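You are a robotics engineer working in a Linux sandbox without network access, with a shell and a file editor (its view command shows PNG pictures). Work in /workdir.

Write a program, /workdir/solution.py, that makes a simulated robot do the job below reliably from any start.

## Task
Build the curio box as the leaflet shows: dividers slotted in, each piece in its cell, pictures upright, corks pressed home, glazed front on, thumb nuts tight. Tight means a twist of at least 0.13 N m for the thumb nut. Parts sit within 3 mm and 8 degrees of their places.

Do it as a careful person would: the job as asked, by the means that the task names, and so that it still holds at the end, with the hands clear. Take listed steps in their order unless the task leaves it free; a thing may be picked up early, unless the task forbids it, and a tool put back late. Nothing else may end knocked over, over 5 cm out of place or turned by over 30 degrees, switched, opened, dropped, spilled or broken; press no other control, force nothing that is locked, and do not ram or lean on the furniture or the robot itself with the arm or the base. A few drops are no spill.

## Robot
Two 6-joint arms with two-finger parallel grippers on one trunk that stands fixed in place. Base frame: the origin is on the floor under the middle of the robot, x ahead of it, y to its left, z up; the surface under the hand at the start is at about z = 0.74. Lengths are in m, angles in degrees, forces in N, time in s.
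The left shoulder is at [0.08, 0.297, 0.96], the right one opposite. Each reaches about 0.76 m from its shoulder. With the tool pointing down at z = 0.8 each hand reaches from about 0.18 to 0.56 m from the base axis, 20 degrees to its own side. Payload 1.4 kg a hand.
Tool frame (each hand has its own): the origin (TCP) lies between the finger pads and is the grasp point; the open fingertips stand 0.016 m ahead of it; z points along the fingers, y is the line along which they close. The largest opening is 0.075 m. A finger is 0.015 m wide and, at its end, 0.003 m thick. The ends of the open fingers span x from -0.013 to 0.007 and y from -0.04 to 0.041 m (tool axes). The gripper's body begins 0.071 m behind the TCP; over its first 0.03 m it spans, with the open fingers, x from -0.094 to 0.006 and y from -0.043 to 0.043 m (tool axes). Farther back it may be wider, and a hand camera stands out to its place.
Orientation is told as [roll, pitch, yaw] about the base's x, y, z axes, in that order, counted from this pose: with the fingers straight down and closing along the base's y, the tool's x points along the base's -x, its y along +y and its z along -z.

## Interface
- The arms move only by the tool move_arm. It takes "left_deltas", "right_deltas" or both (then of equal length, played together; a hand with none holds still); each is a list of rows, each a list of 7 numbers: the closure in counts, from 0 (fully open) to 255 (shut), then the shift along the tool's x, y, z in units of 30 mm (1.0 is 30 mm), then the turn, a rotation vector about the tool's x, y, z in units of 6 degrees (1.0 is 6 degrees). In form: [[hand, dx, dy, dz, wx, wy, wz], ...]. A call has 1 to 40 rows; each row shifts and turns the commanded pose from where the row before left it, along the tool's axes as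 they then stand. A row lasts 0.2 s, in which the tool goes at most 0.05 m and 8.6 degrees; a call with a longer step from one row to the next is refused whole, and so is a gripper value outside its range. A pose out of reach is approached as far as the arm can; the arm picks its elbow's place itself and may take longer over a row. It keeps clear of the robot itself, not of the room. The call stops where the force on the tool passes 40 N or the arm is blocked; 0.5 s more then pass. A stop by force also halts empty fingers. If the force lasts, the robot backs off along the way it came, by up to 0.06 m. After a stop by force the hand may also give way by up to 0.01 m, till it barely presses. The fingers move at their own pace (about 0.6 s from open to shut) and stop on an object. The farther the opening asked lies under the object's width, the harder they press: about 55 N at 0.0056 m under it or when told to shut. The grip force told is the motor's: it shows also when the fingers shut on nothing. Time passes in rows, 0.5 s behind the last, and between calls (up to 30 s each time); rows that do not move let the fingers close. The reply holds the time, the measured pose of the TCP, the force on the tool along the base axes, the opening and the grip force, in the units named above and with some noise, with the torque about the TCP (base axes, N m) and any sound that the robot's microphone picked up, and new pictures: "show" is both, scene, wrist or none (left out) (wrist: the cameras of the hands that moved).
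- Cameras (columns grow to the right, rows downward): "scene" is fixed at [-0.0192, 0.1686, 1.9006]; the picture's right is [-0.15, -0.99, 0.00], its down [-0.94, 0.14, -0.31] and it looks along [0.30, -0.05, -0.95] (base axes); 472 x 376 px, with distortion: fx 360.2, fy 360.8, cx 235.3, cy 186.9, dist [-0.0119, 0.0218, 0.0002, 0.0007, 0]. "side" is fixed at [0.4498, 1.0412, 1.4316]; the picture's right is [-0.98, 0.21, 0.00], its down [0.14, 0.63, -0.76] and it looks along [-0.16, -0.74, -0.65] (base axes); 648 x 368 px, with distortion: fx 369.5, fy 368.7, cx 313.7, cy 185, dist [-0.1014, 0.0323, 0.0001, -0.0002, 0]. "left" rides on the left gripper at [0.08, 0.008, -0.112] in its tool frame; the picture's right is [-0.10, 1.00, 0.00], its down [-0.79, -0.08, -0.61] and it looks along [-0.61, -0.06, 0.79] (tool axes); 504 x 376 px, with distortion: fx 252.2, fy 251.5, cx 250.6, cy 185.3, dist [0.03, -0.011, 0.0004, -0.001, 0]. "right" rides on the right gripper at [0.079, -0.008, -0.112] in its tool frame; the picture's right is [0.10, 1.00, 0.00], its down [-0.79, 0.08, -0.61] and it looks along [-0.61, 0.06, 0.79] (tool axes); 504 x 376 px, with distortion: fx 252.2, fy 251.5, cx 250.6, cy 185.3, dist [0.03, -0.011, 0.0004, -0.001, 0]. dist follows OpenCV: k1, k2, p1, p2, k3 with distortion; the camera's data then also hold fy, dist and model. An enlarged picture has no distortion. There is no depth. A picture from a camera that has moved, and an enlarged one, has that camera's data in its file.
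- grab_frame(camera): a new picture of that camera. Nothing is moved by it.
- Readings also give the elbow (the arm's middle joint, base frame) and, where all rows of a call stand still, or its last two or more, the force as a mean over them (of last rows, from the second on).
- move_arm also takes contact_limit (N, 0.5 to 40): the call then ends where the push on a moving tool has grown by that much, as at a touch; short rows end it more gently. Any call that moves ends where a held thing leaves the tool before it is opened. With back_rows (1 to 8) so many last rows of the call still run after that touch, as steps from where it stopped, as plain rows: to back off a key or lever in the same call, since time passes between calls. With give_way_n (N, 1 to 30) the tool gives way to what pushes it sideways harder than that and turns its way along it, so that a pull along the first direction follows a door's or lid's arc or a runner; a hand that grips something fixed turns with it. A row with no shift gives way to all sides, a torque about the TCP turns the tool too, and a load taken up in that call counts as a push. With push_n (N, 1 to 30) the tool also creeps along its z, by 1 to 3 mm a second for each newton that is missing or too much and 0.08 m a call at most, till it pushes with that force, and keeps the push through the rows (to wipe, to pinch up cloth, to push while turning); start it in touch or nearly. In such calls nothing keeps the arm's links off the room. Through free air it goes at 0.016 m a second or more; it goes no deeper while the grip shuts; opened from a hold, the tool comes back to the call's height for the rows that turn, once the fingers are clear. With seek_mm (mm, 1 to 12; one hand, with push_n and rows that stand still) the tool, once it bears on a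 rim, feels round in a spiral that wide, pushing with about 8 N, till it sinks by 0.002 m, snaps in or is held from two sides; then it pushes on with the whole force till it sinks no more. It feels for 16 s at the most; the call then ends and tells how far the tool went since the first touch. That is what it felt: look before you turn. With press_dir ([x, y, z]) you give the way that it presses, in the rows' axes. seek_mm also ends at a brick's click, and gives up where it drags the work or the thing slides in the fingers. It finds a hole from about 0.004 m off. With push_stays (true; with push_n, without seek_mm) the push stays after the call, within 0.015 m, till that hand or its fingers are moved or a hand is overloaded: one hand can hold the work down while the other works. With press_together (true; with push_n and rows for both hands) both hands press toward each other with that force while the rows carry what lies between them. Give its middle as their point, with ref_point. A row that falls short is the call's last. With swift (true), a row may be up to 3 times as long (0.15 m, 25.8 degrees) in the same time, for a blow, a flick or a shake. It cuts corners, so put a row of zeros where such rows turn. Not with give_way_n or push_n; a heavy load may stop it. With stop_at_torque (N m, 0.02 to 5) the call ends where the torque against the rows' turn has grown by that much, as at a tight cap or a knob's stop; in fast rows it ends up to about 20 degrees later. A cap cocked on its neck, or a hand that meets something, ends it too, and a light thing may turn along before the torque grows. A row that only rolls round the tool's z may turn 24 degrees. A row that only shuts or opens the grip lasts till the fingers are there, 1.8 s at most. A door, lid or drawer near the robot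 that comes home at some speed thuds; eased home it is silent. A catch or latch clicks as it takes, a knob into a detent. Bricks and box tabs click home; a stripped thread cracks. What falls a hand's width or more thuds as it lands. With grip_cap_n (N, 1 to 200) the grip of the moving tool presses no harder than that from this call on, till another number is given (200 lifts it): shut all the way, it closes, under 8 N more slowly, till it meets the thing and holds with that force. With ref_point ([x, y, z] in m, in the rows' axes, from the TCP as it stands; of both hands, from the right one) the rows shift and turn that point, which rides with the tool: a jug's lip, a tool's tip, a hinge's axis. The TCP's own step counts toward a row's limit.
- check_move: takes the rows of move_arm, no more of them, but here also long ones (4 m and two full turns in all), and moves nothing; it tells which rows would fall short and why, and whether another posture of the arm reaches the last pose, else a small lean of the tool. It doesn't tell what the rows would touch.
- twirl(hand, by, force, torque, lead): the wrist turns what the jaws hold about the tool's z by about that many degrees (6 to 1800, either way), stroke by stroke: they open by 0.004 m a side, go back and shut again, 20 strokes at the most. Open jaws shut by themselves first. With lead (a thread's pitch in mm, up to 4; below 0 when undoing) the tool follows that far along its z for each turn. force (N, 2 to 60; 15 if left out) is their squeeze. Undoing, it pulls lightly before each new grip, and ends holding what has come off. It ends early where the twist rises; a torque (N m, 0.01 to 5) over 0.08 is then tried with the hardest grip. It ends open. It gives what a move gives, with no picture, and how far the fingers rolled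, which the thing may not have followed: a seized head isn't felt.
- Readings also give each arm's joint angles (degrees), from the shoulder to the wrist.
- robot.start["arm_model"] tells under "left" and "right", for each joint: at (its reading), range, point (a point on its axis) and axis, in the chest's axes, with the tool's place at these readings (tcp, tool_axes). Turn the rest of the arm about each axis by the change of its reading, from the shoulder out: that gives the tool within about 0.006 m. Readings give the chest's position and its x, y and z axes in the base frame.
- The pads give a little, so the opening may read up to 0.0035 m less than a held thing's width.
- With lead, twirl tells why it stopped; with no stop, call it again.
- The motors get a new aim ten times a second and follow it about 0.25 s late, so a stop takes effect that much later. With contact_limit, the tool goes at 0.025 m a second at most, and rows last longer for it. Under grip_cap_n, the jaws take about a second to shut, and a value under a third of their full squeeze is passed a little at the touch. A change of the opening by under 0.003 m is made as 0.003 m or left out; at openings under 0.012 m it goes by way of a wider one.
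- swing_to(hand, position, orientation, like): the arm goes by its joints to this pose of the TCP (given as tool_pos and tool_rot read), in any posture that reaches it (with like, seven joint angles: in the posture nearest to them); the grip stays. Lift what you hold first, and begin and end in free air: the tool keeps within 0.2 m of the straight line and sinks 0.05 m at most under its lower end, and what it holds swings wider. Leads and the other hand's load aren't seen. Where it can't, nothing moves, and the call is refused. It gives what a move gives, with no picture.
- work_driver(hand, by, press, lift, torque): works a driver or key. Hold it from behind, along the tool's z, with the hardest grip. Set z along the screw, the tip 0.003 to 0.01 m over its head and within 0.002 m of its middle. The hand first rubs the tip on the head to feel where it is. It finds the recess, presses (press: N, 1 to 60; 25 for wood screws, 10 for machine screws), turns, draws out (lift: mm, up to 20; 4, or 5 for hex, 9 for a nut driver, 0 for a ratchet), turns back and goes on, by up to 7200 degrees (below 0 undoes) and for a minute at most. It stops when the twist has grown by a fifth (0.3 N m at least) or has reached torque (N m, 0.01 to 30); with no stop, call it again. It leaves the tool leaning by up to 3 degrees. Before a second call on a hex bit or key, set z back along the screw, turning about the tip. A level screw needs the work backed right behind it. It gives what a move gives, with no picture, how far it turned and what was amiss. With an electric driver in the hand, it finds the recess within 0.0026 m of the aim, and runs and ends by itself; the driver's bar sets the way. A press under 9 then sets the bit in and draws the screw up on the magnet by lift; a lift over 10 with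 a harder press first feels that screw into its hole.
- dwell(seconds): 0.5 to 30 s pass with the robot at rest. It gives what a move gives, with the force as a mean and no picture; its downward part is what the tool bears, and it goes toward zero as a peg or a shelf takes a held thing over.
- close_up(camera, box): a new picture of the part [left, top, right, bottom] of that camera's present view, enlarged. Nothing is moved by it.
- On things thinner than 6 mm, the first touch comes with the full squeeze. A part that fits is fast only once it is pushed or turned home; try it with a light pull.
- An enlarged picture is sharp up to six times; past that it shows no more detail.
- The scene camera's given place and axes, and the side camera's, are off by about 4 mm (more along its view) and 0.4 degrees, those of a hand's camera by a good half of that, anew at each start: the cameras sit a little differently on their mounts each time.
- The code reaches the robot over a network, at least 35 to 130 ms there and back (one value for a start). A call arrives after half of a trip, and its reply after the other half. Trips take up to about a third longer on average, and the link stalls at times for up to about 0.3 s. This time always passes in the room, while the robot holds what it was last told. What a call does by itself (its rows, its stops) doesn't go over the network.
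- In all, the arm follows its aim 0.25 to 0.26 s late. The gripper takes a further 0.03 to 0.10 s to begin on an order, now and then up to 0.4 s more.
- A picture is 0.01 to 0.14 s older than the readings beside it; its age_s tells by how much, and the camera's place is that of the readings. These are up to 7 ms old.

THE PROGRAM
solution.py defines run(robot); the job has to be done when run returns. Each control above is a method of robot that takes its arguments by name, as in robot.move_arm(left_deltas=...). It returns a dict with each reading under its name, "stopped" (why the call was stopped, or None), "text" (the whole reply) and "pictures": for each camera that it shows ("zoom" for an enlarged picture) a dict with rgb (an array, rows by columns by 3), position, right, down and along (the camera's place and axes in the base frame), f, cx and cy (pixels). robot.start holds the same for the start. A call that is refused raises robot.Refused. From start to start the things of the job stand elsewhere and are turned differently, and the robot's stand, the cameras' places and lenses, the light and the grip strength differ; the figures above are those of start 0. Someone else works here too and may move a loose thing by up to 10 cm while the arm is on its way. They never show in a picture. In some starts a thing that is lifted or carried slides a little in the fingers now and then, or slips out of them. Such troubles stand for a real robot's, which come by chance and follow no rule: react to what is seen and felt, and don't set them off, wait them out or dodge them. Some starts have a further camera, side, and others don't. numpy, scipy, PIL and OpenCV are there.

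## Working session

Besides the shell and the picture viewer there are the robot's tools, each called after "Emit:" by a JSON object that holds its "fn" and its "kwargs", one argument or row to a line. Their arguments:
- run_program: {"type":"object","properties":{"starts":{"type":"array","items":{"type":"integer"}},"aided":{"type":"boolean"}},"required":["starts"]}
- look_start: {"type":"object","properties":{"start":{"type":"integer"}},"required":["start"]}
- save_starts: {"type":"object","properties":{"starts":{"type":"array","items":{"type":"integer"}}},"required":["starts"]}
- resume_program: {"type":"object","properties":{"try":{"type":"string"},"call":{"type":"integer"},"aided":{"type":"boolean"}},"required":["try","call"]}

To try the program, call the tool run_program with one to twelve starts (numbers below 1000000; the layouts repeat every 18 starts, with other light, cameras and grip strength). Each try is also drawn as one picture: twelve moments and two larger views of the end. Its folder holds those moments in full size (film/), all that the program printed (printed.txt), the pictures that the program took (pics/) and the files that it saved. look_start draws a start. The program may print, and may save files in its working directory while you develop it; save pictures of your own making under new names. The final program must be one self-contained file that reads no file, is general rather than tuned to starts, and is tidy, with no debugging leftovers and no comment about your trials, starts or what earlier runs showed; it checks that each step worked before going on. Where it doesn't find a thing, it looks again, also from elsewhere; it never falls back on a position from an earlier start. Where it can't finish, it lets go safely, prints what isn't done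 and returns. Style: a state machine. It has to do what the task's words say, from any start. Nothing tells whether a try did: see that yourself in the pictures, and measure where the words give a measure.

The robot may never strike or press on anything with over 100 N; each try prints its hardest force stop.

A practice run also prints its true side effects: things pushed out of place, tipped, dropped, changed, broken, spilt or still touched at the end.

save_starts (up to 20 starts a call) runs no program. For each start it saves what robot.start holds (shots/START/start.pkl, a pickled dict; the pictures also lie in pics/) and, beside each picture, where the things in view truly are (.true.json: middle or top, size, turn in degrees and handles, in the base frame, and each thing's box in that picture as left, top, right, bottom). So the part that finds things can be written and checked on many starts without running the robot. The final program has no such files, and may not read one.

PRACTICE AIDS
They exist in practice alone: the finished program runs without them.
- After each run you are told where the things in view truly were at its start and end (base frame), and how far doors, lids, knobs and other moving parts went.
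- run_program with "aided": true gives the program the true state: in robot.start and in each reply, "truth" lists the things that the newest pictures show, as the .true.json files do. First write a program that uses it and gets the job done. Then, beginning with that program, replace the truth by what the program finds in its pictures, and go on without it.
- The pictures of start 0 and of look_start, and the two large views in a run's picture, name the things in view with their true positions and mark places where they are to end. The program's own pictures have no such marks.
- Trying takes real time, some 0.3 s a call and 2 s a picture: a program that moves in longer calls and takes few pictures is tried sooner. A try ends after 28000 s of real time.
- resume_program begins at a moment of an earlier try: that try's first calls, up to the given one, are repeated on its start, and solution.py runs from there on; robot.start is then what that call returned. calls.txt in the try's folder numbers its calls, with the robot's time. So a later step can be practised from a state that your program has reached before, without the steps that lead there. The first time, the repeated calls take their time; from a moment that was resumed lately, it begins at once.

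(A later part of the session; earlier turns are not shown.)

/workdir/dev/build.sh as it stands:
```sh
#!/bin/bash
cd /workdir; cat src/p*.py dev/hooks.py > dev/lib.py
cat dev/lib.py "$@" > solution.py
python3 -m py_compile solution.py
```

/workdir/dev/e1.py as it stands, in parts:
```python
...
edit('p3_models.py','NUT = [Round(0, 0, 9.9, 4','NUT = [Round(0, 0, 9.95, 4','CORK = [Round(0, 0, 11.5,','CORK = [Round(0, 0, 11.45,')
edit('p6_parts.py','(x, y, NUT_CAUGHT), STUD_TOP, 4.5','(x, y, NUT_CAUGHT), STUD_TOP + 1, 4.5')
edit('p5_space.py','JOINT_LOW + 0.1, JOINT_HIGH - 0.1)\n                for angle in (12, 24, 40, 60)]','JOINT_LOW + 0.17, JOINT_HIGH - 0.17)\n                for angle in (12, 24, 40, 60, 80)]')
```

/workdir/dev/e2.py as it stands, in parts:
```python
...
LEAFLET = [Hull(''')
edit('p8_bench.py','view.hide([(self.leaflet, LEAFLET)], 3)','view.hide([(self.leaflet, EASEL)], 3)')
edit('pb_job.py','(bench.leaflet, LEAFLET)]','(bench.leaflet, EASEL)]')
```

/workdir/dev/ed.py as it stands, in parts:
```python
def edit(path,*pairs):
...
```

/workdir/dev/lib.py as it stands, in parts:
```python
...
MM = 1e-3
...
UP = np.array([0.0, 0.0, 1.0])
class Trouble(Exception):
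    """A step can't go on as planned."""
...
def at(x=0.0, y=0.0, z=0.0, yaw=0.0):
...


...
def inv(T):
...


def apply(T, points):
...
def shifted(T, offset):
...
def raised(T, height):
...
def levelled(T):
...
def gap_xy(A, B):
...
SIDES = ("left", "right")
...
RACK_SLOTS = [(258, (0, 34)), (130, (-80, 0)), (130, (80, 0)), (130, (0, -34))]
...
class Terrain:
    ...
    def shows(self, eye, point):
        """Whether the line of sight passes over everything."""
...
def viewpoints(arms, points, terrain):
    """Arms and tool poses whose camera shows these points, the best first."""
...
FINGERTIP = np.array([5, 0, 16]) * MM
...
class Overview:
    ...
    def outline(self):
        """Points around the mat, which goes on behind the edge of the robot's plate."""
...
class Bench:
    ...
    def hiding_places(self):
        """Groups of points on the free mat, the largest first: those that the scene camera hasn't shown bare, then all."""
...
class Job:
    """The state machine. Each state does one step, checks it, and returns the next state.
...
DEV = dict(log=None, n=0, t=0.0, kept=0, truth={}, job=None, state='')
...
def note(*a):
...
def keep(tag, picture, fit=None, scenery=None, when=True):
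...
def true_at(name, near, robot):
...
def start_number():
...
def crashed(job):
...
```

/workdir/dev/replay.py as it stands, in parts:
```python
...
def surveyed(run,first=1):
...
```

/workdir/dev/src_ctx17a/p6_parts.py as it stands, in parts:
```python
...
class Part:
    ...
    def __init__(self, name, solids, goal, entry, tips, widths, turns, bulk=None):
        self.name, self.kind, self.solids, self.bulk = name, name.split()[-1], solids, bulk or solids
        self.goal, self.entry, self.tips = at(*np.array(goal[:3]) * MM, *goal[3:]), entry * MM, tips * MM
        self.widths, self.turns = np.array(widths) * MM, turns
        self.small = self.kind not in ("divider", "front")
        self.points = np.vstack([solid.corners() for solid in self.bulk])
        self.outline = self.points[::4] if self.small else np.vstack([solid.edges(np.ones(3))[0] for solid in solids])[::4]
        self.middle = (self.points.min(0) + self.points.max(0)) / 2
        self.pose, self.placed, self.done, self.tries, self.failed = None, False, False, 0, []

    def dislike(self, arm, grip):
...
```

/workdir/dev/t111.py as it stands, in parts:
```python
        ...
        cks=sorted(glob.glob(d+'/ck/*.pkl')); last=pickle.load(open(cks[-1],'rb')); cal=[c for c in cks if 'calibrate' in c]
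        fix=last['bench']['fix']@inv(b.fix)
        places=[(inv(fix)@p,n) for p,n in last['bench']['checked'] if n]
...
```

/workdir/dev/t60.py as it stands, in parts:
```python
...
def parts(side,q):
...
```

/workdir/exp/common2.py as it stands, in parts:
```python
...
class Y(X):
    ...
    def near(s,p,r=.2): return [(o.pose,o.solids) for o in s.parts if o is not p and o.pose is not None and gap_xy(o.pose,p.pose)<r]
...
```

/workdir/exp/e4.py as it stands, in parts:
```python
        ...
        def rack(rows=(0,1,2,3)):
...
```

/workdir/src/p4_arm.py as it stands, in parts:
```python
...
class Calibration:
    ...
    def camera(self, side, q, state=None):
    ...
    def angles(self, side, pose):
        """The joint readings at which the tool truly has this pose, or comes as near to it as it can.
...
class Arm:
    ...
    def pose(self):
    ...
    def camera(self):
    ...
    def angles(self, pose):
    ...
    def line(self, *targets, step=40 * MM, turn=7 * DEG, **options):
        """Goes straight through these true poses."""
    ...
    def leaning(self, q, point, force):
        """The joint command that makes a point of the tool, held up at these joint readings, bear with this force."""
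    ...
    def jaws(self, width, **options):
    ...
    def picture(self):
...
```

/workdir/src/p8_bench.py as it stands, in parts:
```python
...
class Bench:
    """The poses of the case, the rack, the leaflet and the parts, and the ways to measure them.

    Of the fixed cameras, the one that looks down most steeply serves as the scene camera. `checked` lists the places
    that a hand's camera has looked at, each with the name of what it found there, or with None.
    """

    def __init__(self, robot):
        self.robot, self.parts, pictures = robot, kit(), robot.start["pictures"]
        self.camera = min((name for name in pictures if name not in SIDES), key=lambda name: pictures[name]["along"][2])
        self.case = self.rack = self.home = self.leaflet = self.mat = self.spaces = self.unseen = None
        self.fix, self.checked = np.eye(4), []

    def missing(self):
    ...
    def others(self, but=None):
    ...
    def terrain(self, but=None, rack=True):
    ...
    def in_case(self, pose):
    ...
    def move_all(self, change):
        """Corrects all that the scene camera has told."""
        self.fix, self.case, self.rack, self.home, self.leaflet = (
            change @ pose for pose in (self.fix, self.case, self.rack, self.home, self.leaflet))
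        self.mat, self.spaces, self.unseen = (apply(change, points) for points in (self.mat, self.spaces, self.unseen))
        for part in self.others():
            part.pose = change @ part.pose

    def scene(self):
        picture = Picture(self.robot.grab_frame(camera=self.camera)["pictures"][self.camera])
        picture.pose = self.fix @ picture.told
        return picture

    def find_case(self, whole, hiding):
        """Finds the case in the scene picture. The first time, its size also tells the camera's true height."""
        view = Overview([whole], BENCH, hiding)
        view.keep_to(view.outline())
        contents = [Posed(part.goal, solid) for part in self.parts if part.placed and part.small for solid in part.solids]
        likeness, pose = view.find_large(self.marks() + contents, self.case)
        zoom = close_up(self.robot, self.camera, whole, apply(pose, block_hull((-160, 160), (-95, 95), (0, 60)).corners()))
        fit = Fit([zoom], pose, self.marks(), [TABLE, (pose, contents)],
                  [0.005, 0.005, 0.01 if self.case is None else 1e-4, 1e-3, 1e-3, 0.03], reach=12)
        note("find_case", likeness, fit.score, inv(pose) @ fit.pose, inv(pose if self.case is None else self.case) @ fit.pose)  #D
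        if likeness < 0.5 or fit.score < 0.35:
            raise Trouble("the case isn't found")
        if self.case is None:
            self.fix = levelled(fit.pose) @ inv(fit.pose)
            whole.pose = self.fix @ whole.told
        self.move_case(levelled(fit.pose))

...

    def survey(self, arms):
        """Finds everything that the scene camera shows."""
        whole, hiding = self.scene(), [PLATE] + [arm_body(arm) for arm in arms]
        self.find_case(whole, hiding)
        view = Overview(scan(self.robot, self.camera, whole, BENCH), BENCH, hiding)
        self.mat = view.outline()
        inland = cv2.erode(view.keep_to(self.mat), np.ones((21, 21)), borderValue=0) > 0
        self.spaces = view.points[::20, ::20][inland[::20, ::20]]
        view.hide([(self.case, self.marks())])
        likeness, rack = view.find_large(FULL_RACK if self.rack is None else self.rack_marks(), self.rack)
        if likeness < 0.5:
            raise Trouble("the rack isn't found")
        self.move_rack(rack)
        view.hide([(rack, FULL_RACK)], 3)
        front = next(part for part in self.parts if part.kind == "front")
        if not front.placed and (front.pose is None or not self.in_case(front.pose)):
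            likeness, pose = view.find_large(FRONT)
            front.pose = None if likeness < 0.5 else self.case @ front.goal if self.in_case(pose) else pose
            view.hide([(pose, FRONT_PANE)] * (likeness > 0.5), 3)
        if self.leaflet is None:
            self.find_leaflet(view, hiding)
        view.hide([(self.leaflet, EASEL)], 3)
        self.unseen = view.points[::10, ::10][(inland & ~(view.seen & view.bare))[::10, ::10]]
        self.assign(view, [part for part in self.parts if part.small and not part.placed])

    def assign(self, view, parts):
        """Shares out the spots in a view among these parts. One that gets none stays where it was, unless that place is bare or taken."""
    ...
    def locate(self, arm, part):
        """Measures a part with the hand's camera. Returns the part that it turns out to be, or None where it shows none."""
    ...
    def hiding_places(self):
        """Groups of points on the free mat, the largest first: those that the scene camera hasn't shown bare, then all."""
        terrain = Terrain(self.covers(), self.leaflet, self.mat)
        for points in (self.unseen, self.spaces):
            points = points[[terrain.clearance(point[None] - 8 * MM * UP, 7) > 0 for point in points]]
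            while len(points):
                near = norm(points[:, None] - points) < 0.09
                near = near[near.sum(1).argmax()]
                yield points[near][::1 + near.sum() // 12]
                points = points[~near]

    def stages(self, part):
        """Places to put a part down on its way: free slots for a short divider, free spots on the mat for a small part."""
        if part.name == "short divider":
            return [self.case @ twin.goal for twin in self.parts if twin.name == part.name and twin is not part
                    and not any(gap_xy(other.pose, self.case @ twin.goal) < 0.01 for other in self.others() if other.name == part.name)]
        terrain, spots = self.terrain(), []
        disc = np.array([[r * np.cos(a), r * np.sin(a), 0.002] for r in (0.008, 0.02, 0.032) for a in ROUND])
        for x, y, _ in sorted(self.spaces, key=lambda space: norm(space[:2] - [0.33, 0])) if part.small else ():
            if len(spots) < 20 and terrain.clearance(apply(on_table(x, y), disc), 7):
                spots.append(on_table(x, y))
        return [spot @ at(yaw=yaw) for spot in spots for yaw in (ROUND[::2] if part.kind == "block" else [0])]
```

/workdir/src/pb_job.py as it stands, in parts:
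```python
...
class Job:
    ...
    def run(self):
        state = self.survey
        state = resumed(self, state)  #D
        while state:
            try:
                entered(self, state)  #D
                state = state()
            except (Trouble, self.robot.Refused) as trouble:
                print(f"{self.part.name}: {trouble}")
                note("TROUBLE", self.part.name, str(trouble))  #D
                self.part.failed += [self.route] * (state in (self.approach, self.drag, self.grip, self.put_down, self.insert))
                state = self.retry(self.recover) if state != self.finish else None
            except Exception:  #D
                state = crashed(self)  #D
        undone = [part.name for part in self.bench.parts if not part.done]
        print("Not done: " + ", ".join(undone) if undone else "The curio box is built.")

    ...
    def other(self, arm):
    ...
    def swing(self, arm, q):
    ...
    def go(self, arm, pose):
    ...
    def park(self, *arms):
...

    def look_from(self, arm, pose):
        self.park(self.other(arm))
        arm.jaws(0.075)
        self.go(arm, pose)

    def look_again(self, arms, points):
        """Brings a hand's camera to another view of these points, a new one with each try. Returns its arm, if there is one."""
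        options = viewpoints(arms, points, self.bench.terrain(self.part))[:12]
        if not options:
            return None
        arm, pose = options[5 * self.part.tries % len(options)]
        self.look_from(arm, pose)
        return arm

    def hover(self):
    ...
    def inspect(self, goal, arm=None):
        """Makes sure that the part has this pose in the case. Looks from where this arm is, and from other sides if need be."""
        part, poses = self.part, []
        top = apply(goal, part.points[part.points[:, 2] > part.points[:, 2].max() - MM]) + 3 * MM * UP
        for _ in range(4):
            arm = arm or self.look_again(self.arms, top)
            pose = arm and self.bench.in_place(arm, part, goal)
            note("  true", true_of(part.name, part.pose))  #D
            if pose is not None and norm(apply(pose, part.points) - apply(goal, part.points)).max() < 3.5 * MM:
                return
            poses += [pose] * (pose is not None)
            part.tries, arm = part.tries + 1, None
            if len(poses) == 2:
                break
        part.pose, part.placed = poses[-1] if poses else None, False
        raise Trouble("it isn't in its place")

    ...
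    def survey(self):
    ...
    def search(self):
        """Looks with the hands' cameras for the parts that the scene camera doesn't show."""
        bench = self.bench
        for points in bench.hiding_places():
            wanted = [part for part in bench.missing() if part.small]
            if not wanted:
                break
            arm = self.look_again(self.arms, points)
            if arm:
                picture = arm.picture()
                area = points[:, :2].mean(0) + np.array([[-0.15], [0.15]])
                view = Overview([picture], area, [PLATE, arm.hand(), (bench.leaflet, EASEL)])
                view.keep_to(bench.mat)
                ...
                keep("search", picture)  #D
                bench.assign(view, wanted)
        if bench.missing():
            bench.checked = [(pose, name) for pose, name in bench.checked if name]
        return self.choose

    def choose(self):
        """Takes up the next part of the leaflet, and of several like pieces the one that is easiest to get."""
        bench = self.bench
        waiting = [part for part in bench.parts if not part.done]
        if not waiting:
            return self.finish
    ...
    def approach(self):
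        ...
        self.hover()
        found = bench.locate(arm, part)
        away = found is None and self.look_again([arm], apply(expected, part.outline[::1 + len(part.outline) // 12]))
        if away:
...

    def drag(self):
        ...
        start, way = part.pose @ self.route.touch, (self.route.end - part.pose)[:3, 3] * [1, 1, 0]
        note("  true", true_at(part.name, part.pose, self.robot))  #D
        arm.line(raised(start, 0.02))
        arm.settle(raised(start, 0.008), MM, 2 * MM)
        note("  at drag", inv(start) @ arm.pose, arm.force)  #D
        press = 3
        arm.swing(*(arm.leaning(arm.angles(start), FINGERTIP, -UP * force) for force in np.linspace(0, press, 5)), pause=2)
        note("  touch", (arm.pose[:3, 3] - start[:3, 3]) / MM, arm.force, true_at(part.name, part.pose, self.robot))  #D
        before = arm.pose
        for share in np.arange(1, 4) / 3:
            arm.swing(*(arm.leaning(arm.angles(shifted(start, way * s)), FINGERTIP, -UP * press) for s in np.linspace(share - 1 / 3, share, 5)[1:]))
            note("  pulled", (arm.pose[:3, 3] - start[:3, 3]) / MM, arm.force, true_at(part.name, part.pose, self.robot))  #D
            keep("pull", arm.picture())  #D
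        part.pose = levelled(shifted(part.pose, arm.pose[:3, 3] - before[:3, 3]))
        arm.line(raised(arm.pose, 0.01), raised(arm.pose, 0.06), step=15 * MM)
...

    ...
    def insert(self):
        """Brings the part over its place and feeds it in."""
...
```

```bash
cd /workdir && python3 - <<'EOF'
import sys; sys.path.insert(0,'dev')
from ed import *
edit('p8_bench.py','''    Of the fixed cameras, the one that looks down most steeply serves as the scene camera. `checked` lists the places
    that a hand's camera has looked at, each with the name of what it found there, or with None.
''','''    `fixes` holds a correction for each fixed camera, the one that looks down most steeply first; `camera` is the one that
    serves as the scene camera. `checked` lists the places that a hand's camera has looked at, each with the name of what
    it found there, or with None.
''','''        self.camera = min((name for name in pictures if name not in SIDES), key=lambda name: pictures[name]["along"][2])
        self.case = self.rack = self.home = self.leaflet = self.mat = self.spaces = self.unseen = None
        self.fix, self.checked = np.eye(4), []
''','''        self.fixes = {name: np.eye(4) for name in sorted(pictures, key=lambda name: pictures[name]["along"][2]) if name not in SIDES}
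        self.camera = self.case = self.rack = self.home = self.leaflet = self.mat = self.spaces = self.unseen = None
        self.checked = []
''','''        self.fix, self.case, self.rack, self.home, self.leaflet = (
            change @ pose for pose in (self.fix, self.case, self.rack, self.home, self.leaflet))
''','''        self.fixes[self.camera], self.case, self.rack, self.home, self.leaflet = (
            change @ pose for pose in (self.fixes[self.camera], self.case, self.rack, self.home, self.leaflet))
''','picture.pose = self.fix @ picture.told','picture.pose = self.fixes[self.camera] @ picture.told',
'''            self.fix = levelled(fit.pose) @ inv(fit.pose)
            whole.pose = self.fix @ whole.told
''','''            self.fixes[self.camera] = levelled(fit.pose) @ inv(fit.pose)
            whole.pose = self.fixes[self.camera] @ whole.told
''','''    def survey(self, arms):
        """Finds everything that the scene camera shows."""
''','''    def survey(self, arms):
        """Reads the scene with the first of the fixed cameras that shows the mat, the case and the rack."""
        for name in self.fixes:
            self.camera = name
            try:
                return self.read_scene(arms)
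            except Trouble as trouble:
                print(f"{name} camera: {trouble}")
        self.camera = next(iter(self.fixes))
        raise Trouble("no fixed camera shows the bench")

    def read_scene(self, arms):
        """Finds everything that the scene camera shows."""
''','''    def stages(self, part):
        """Places to put a part down on its way: free slots for a short divider, free spots on the mat for a small part."""
        if part.name == "short divider":
            return [self.case @ twin.goal for twin in self.parts if twin.name == part.name and twin is not part
                    and not any(gap_xy(other.pose, self.case @ twin.goal) < 0.01 for other in self.others() if other.name == part.name)]
''','''    def seats(self, part):
        """The free places, in the rack and in the case, that are made for a part of this name."""
        poses = [self.rack @ at(x * MM, y * MM, 5 * MM) for twin, (_, (x, y)) in zip(self.parts, RACK_SLOTS) if twin.name == part.name]
        poses += [self.case @ twin.goal for twin in self.parts if twin.name == part.name]
        return [pose for pose in poses if all(gap_xy(pose, other.pose) > 0.01 for other in self.others() if other.name == part.name)]

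    def stages(self, part):
        """Places to put a part down on its way: other slots for a divider, free spots on the mat for a small part."""
        if part.kind == "divider":
            return [pose for pose in self.seats(part) if self.in_case(pose) and gap_xy(pose, self.case @ part.goal) > 0.01]
''')
edit('pb_job.py','''    def look_from(self, arm, pose):
        self.park(self.other(arm))
        arm.jaws(0.075)
        self.go(arm, pose)

''','','''        self.look_from(arm, pose)
        return arm
''','''        self.park(self.other(arm))
        arm.jaws(0.075)
        self.go(arm, pose)
        return arm
''','''        options = viewpoints(arms, points, self.bench.terrain(self.part))[:12]
''','''        options = viewpoints(arms, points[::1 + len(points) // 12], self.bench.terrain(self.part))[:12]
''','apply(expected, part.outline[::1 + len(part.outline) // 12])','apply(expected, part.outline)',
'''        """Looks with the hands' cameras for the parts that the scene camera doesn't show."""''',
'''        """Looks with the hands' cameras for the parts that the scene camera doesn't show: on the mat, and in the seats
        into which one may have slipped."""''',
'''                bench.assign(view, wanted)
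        if bench.missing():
''','''                bench.assign(view, wanted)
        for part in bench.missing():
            for seat in bench.seats(part) if part.failed or part.kind == "divider" else ():
                arm = part.pose is None and self.look_again(self.arms, apply(seat, part.outline[part.outline[:, 2] > part.middle[2]]))
                if arm:
                    part.pose = seat
                    if not bench.locate(arm, part):
                        part.pose = None
        if bench.missing():
''','''            except (Trouble, self.robot.Refused) as trouble:
''','''            except Exception as trouble:
                if not isinstance(trouble, (Trouble, self.robot.Refused)): crashed(self)  #D
''','''            except Exception:  #D
                state = crashed(self)  #D
''','''''','''        before = arm.pose
        for share in np.arange(1, 4) / 3:
            arm.swing(*(arm.leaning(arm.angles(shifted(start, way * s)), FINGERTIP, -UP * press) for s in np.linspace(share - 1 / 3, share, 5)[1:]))
            note("  pulled", (arm.pose[:3, 3] - start[:3, 3]) / MM, arm.force, true_at(part.name, part.pose, self.robot))  #D
            keep("pull", arm.picture())  #D
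''','''        before = arm.pose
        arm.swing(*(pressing(share, 3) for share in np.linspace(0, 1, 13)[1:]), pause=1)
        note("  pulled", (arm.pose[:3, 3] - start[:3, 3]) / MM, arm.force, true_at(part.name, part.pose, self.robot))  #D
''','''        press = 3
        arm.swing(*(arm.leaning(arm.angles(start), FINGERTIP, -UP * force) for force in np.linspace(0, press, 5)), pause=2)
''','''        arm.swing(*(pressing(0, force) for force in np.linspace(0, 3, 5)), pause=2)
''','''        note("  true", true_at(part.name, part.pose, self.robot))  #D
        arm.line(raised(start, 0.02))
''','''
        def pressing(share, force):
            return arm.leaning(arm.angles(shifted(start, way * share)), FINGERTIP, -UP * force)

        note("  true", true_at(part.name, part.pose, self.robot))  #D
        arm.line(raised(start, 0.02))
''')
edit('p8_bench.py','yield points[near][::1 + near.sum() // 12]','yield points[near]')
EOF
cat > dev/final.py <<'EOF'
import glob,re,ast
text=''.join(open(f).read() for f in sorted(glob.glob('/workdir/src/p*.py')))
text=''.join(l for l in text.splitlines(True) if not l.rstrip().endswith('#D'))
ast.parse(text)
assert not re.search(r'\b(note|keep|DEV|true_of|true_at|crashed|entered|resumed|Logged)\(',text)
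open('/workdir/dev/final_solution.py','w').write(text)
print(len(text.splitlines()),'lines, longest',max(map(len,text.splitlines())))
EOF
python3 dev/final.py; bash dev/build.sh; python3 dev/names.py | grep -v "unused local"; sed -n '/def run(self)/,/def retry/p' src/pb_job.py; grep -n "self.score" dev/final_solution.py; python3 -c "import pyflakes" 2>&1
```

```text
2542 lines, longest 147
unused globals ['run']
attrs? ['RUSAGE_SELF', '_asdict', '_replace', 'as_euler', 'as_rotvec', 'equations', 'format_exc', 'from_matrix', 'getrusage', 'grab_frame', 'group', 'lru_cache', 'move_arm', 'process_time', 'query', 'read', 'ru_maxrss', 'suppress', 'swing_to', 'vertices']
unused methods []
    def run(self):
        state = self.survey
        state = resumed(self, state)  #D
        while state:
            try:
                entered(self, state)  #D
                state = state()
            except Exception as trouble:
                if not isinstance(trouble, (Trouble, self.robot.Refused)): crashed(self)  #D
                print(f"{self.part.name}: {trouble}")
                note("TROUBLE", self.part.name, str(trouble))  #D
                self.part.failed += [self.route] * (state in (self.approach, self.drag, self.grip, self.put_down, self.insert))
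                state = self.retry(self.recover) if state != self.finish else None
        undone = [part.name for part in self.bench.parts if not part.done]
        print("Not done: " + ", ".join(undone) if undone else "The curio box is built.")

    def retry(self, state, count=1):
475:        self.pose, self.score, self.count, self.information = pose, 0.0, 0, np.zeros((6, 6))
501:        self.score = np.mean((sure > 0.3) & (np.abs(miss) < 1.2))
Traceback (most recent call last):
  File "<string>", line 1, in <module>
    import pyflakes
ModuleNotFoundError: No module named 'pyflakes'
```

```bash
cd /workdir && cat > dev/sab2.py <<'EOF'
if start_number() == '2028':
    _take = Job.take_hold
    def take_hold(self):
        _take(self)
        if self.part.name == 'short divider' and self.route.deed != 'shift' and not DEV.get('sab'):
            DEV['sab'] = 1; arm = self.route.arm; note('SABOTAGE')
            arm.line(raised(arm.aim, 0.006)); arm.jaws(0.016); arm.line(raised(self.origin, 0.055)); arm.jaws(0)
    Job.take_hold = take_hold
if start_number() == '2029':
    _let = Job.let_go
    def let_go(self, *a):
        _let(self, *a)
        if self.part.name == 'red jar' and self.route.deed == 'insert' and not DEV.get('sab'):
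            DEV['sab'] = 1; note('SABOTAGE'); self.part.pose = None; raise Trouble('sabotage')
    Job.let_go = let_go
EOF
echo '{"max": 120, "exec": "/workdir/dev/sab2.py"}' > dev/config.json; bash dev/build.sh; rm -rf dev/src_ctx18a; cp -r src dev/src_ctx18a; cd dev; sed -i "s/last\['bench'\]\['fix'\]@inv(b.fix)/np.eye(4)/" t111.py; python3 - <<'EOF'
from replay import *
job=surveyed('059_start2023',min(int(os.path.basename(f).split('_')[0]) for f in glob.glob('/workdir/runs/059_start2023/pics/*.png') if not os.path.basename(f).startswith('000')))
b=job.bench; print(list(b.fixes)); b.survey(job.arms); print(b.camera,[p.name for p in b.missing()])
for p in b.parts[:6]: print(p.name,len(b.seats(p)),len(b.stages(p)))
b.parts[1].pose=None; print(len(b.seats(b.parts[1])))
for p in b.parts: print(p.name,(p.outline[:, 2] > p.middle[2]).sum(),end='; ')
g=b.hiding_places(); print([len(x) for x in g])
EOF
df -h /workdir | tail -1
```

```text
['scene', 'side']
find_case 0.85 0.82 [1.4 -2.2 -2.0 | -0.0 0.0 0.5] [1.4 -2.2 -2.0 | -0.0 0.0 0.5]
leaflet [118.0 52.8]
assign 15 () [0.7 0.8 0.9]
scene []
long divider 1 0
short divider 3 2
short divider 3 2
short divider 3 2
blue jar 1 20
red jar 1 20
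4
long divider 56; short divider 28; short divider 28; short divider 28; blue jar 28; red jar 28; green jar 28; cork 4; cork 4; cork 4; red reel 20; black reel 20; watch block 0; bee block 0; fish block 0; glazed front 20; thumb nut 12; thumb nut 12; thumb nut 12; thumb nut 12; [25, 6, 3, 3, 1, 1, 27, 25, 23, 21, 18, 18, 17, 17, 16, 15, 14, 13, 13, 13, 11, 9, 5, 5, 4, 4, 1, 1, 1, 1]
/dev/vda        252G   21G   62G  25% /
```

```bash
cd /workdir && python3 - <<'EOF'
import sys; sys.path.insert(0,'dev')
from ed import *
edit('p6_parts.py','''        self.middle = (self.points.min(0) + self.points.max(0)) / 2
''','''        self.middle = (self.points.min(0) + self.points.max(0)) / 2
        self.top = self.points[self.points[:, 2] > self.points[:, 2].max() - MM] + 3 * MM * UP
''')
edit('pb_job.py','''        top = apply(goal, part.points[part.points[:, 2] > part.points[:, 2].max() - MM]) + 3 * MM * UP
''','','self.look_again(self.arms, top)','self.look_again(self.arms, apply(goal, part.top))',
'apply(seat, part.outline[part.outline[:, 2] > part.middle[2]])','apply(seat, part.top)',
'apply(expected, part.outline)','apply(expected, part.top)')
EOF
bash dev/build.sh; python3 dev/final.py; rm -rf dev/src_ctx18a; cp -r src dev/src_ctx18a
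```

```text
2542 lines, longest 147
```

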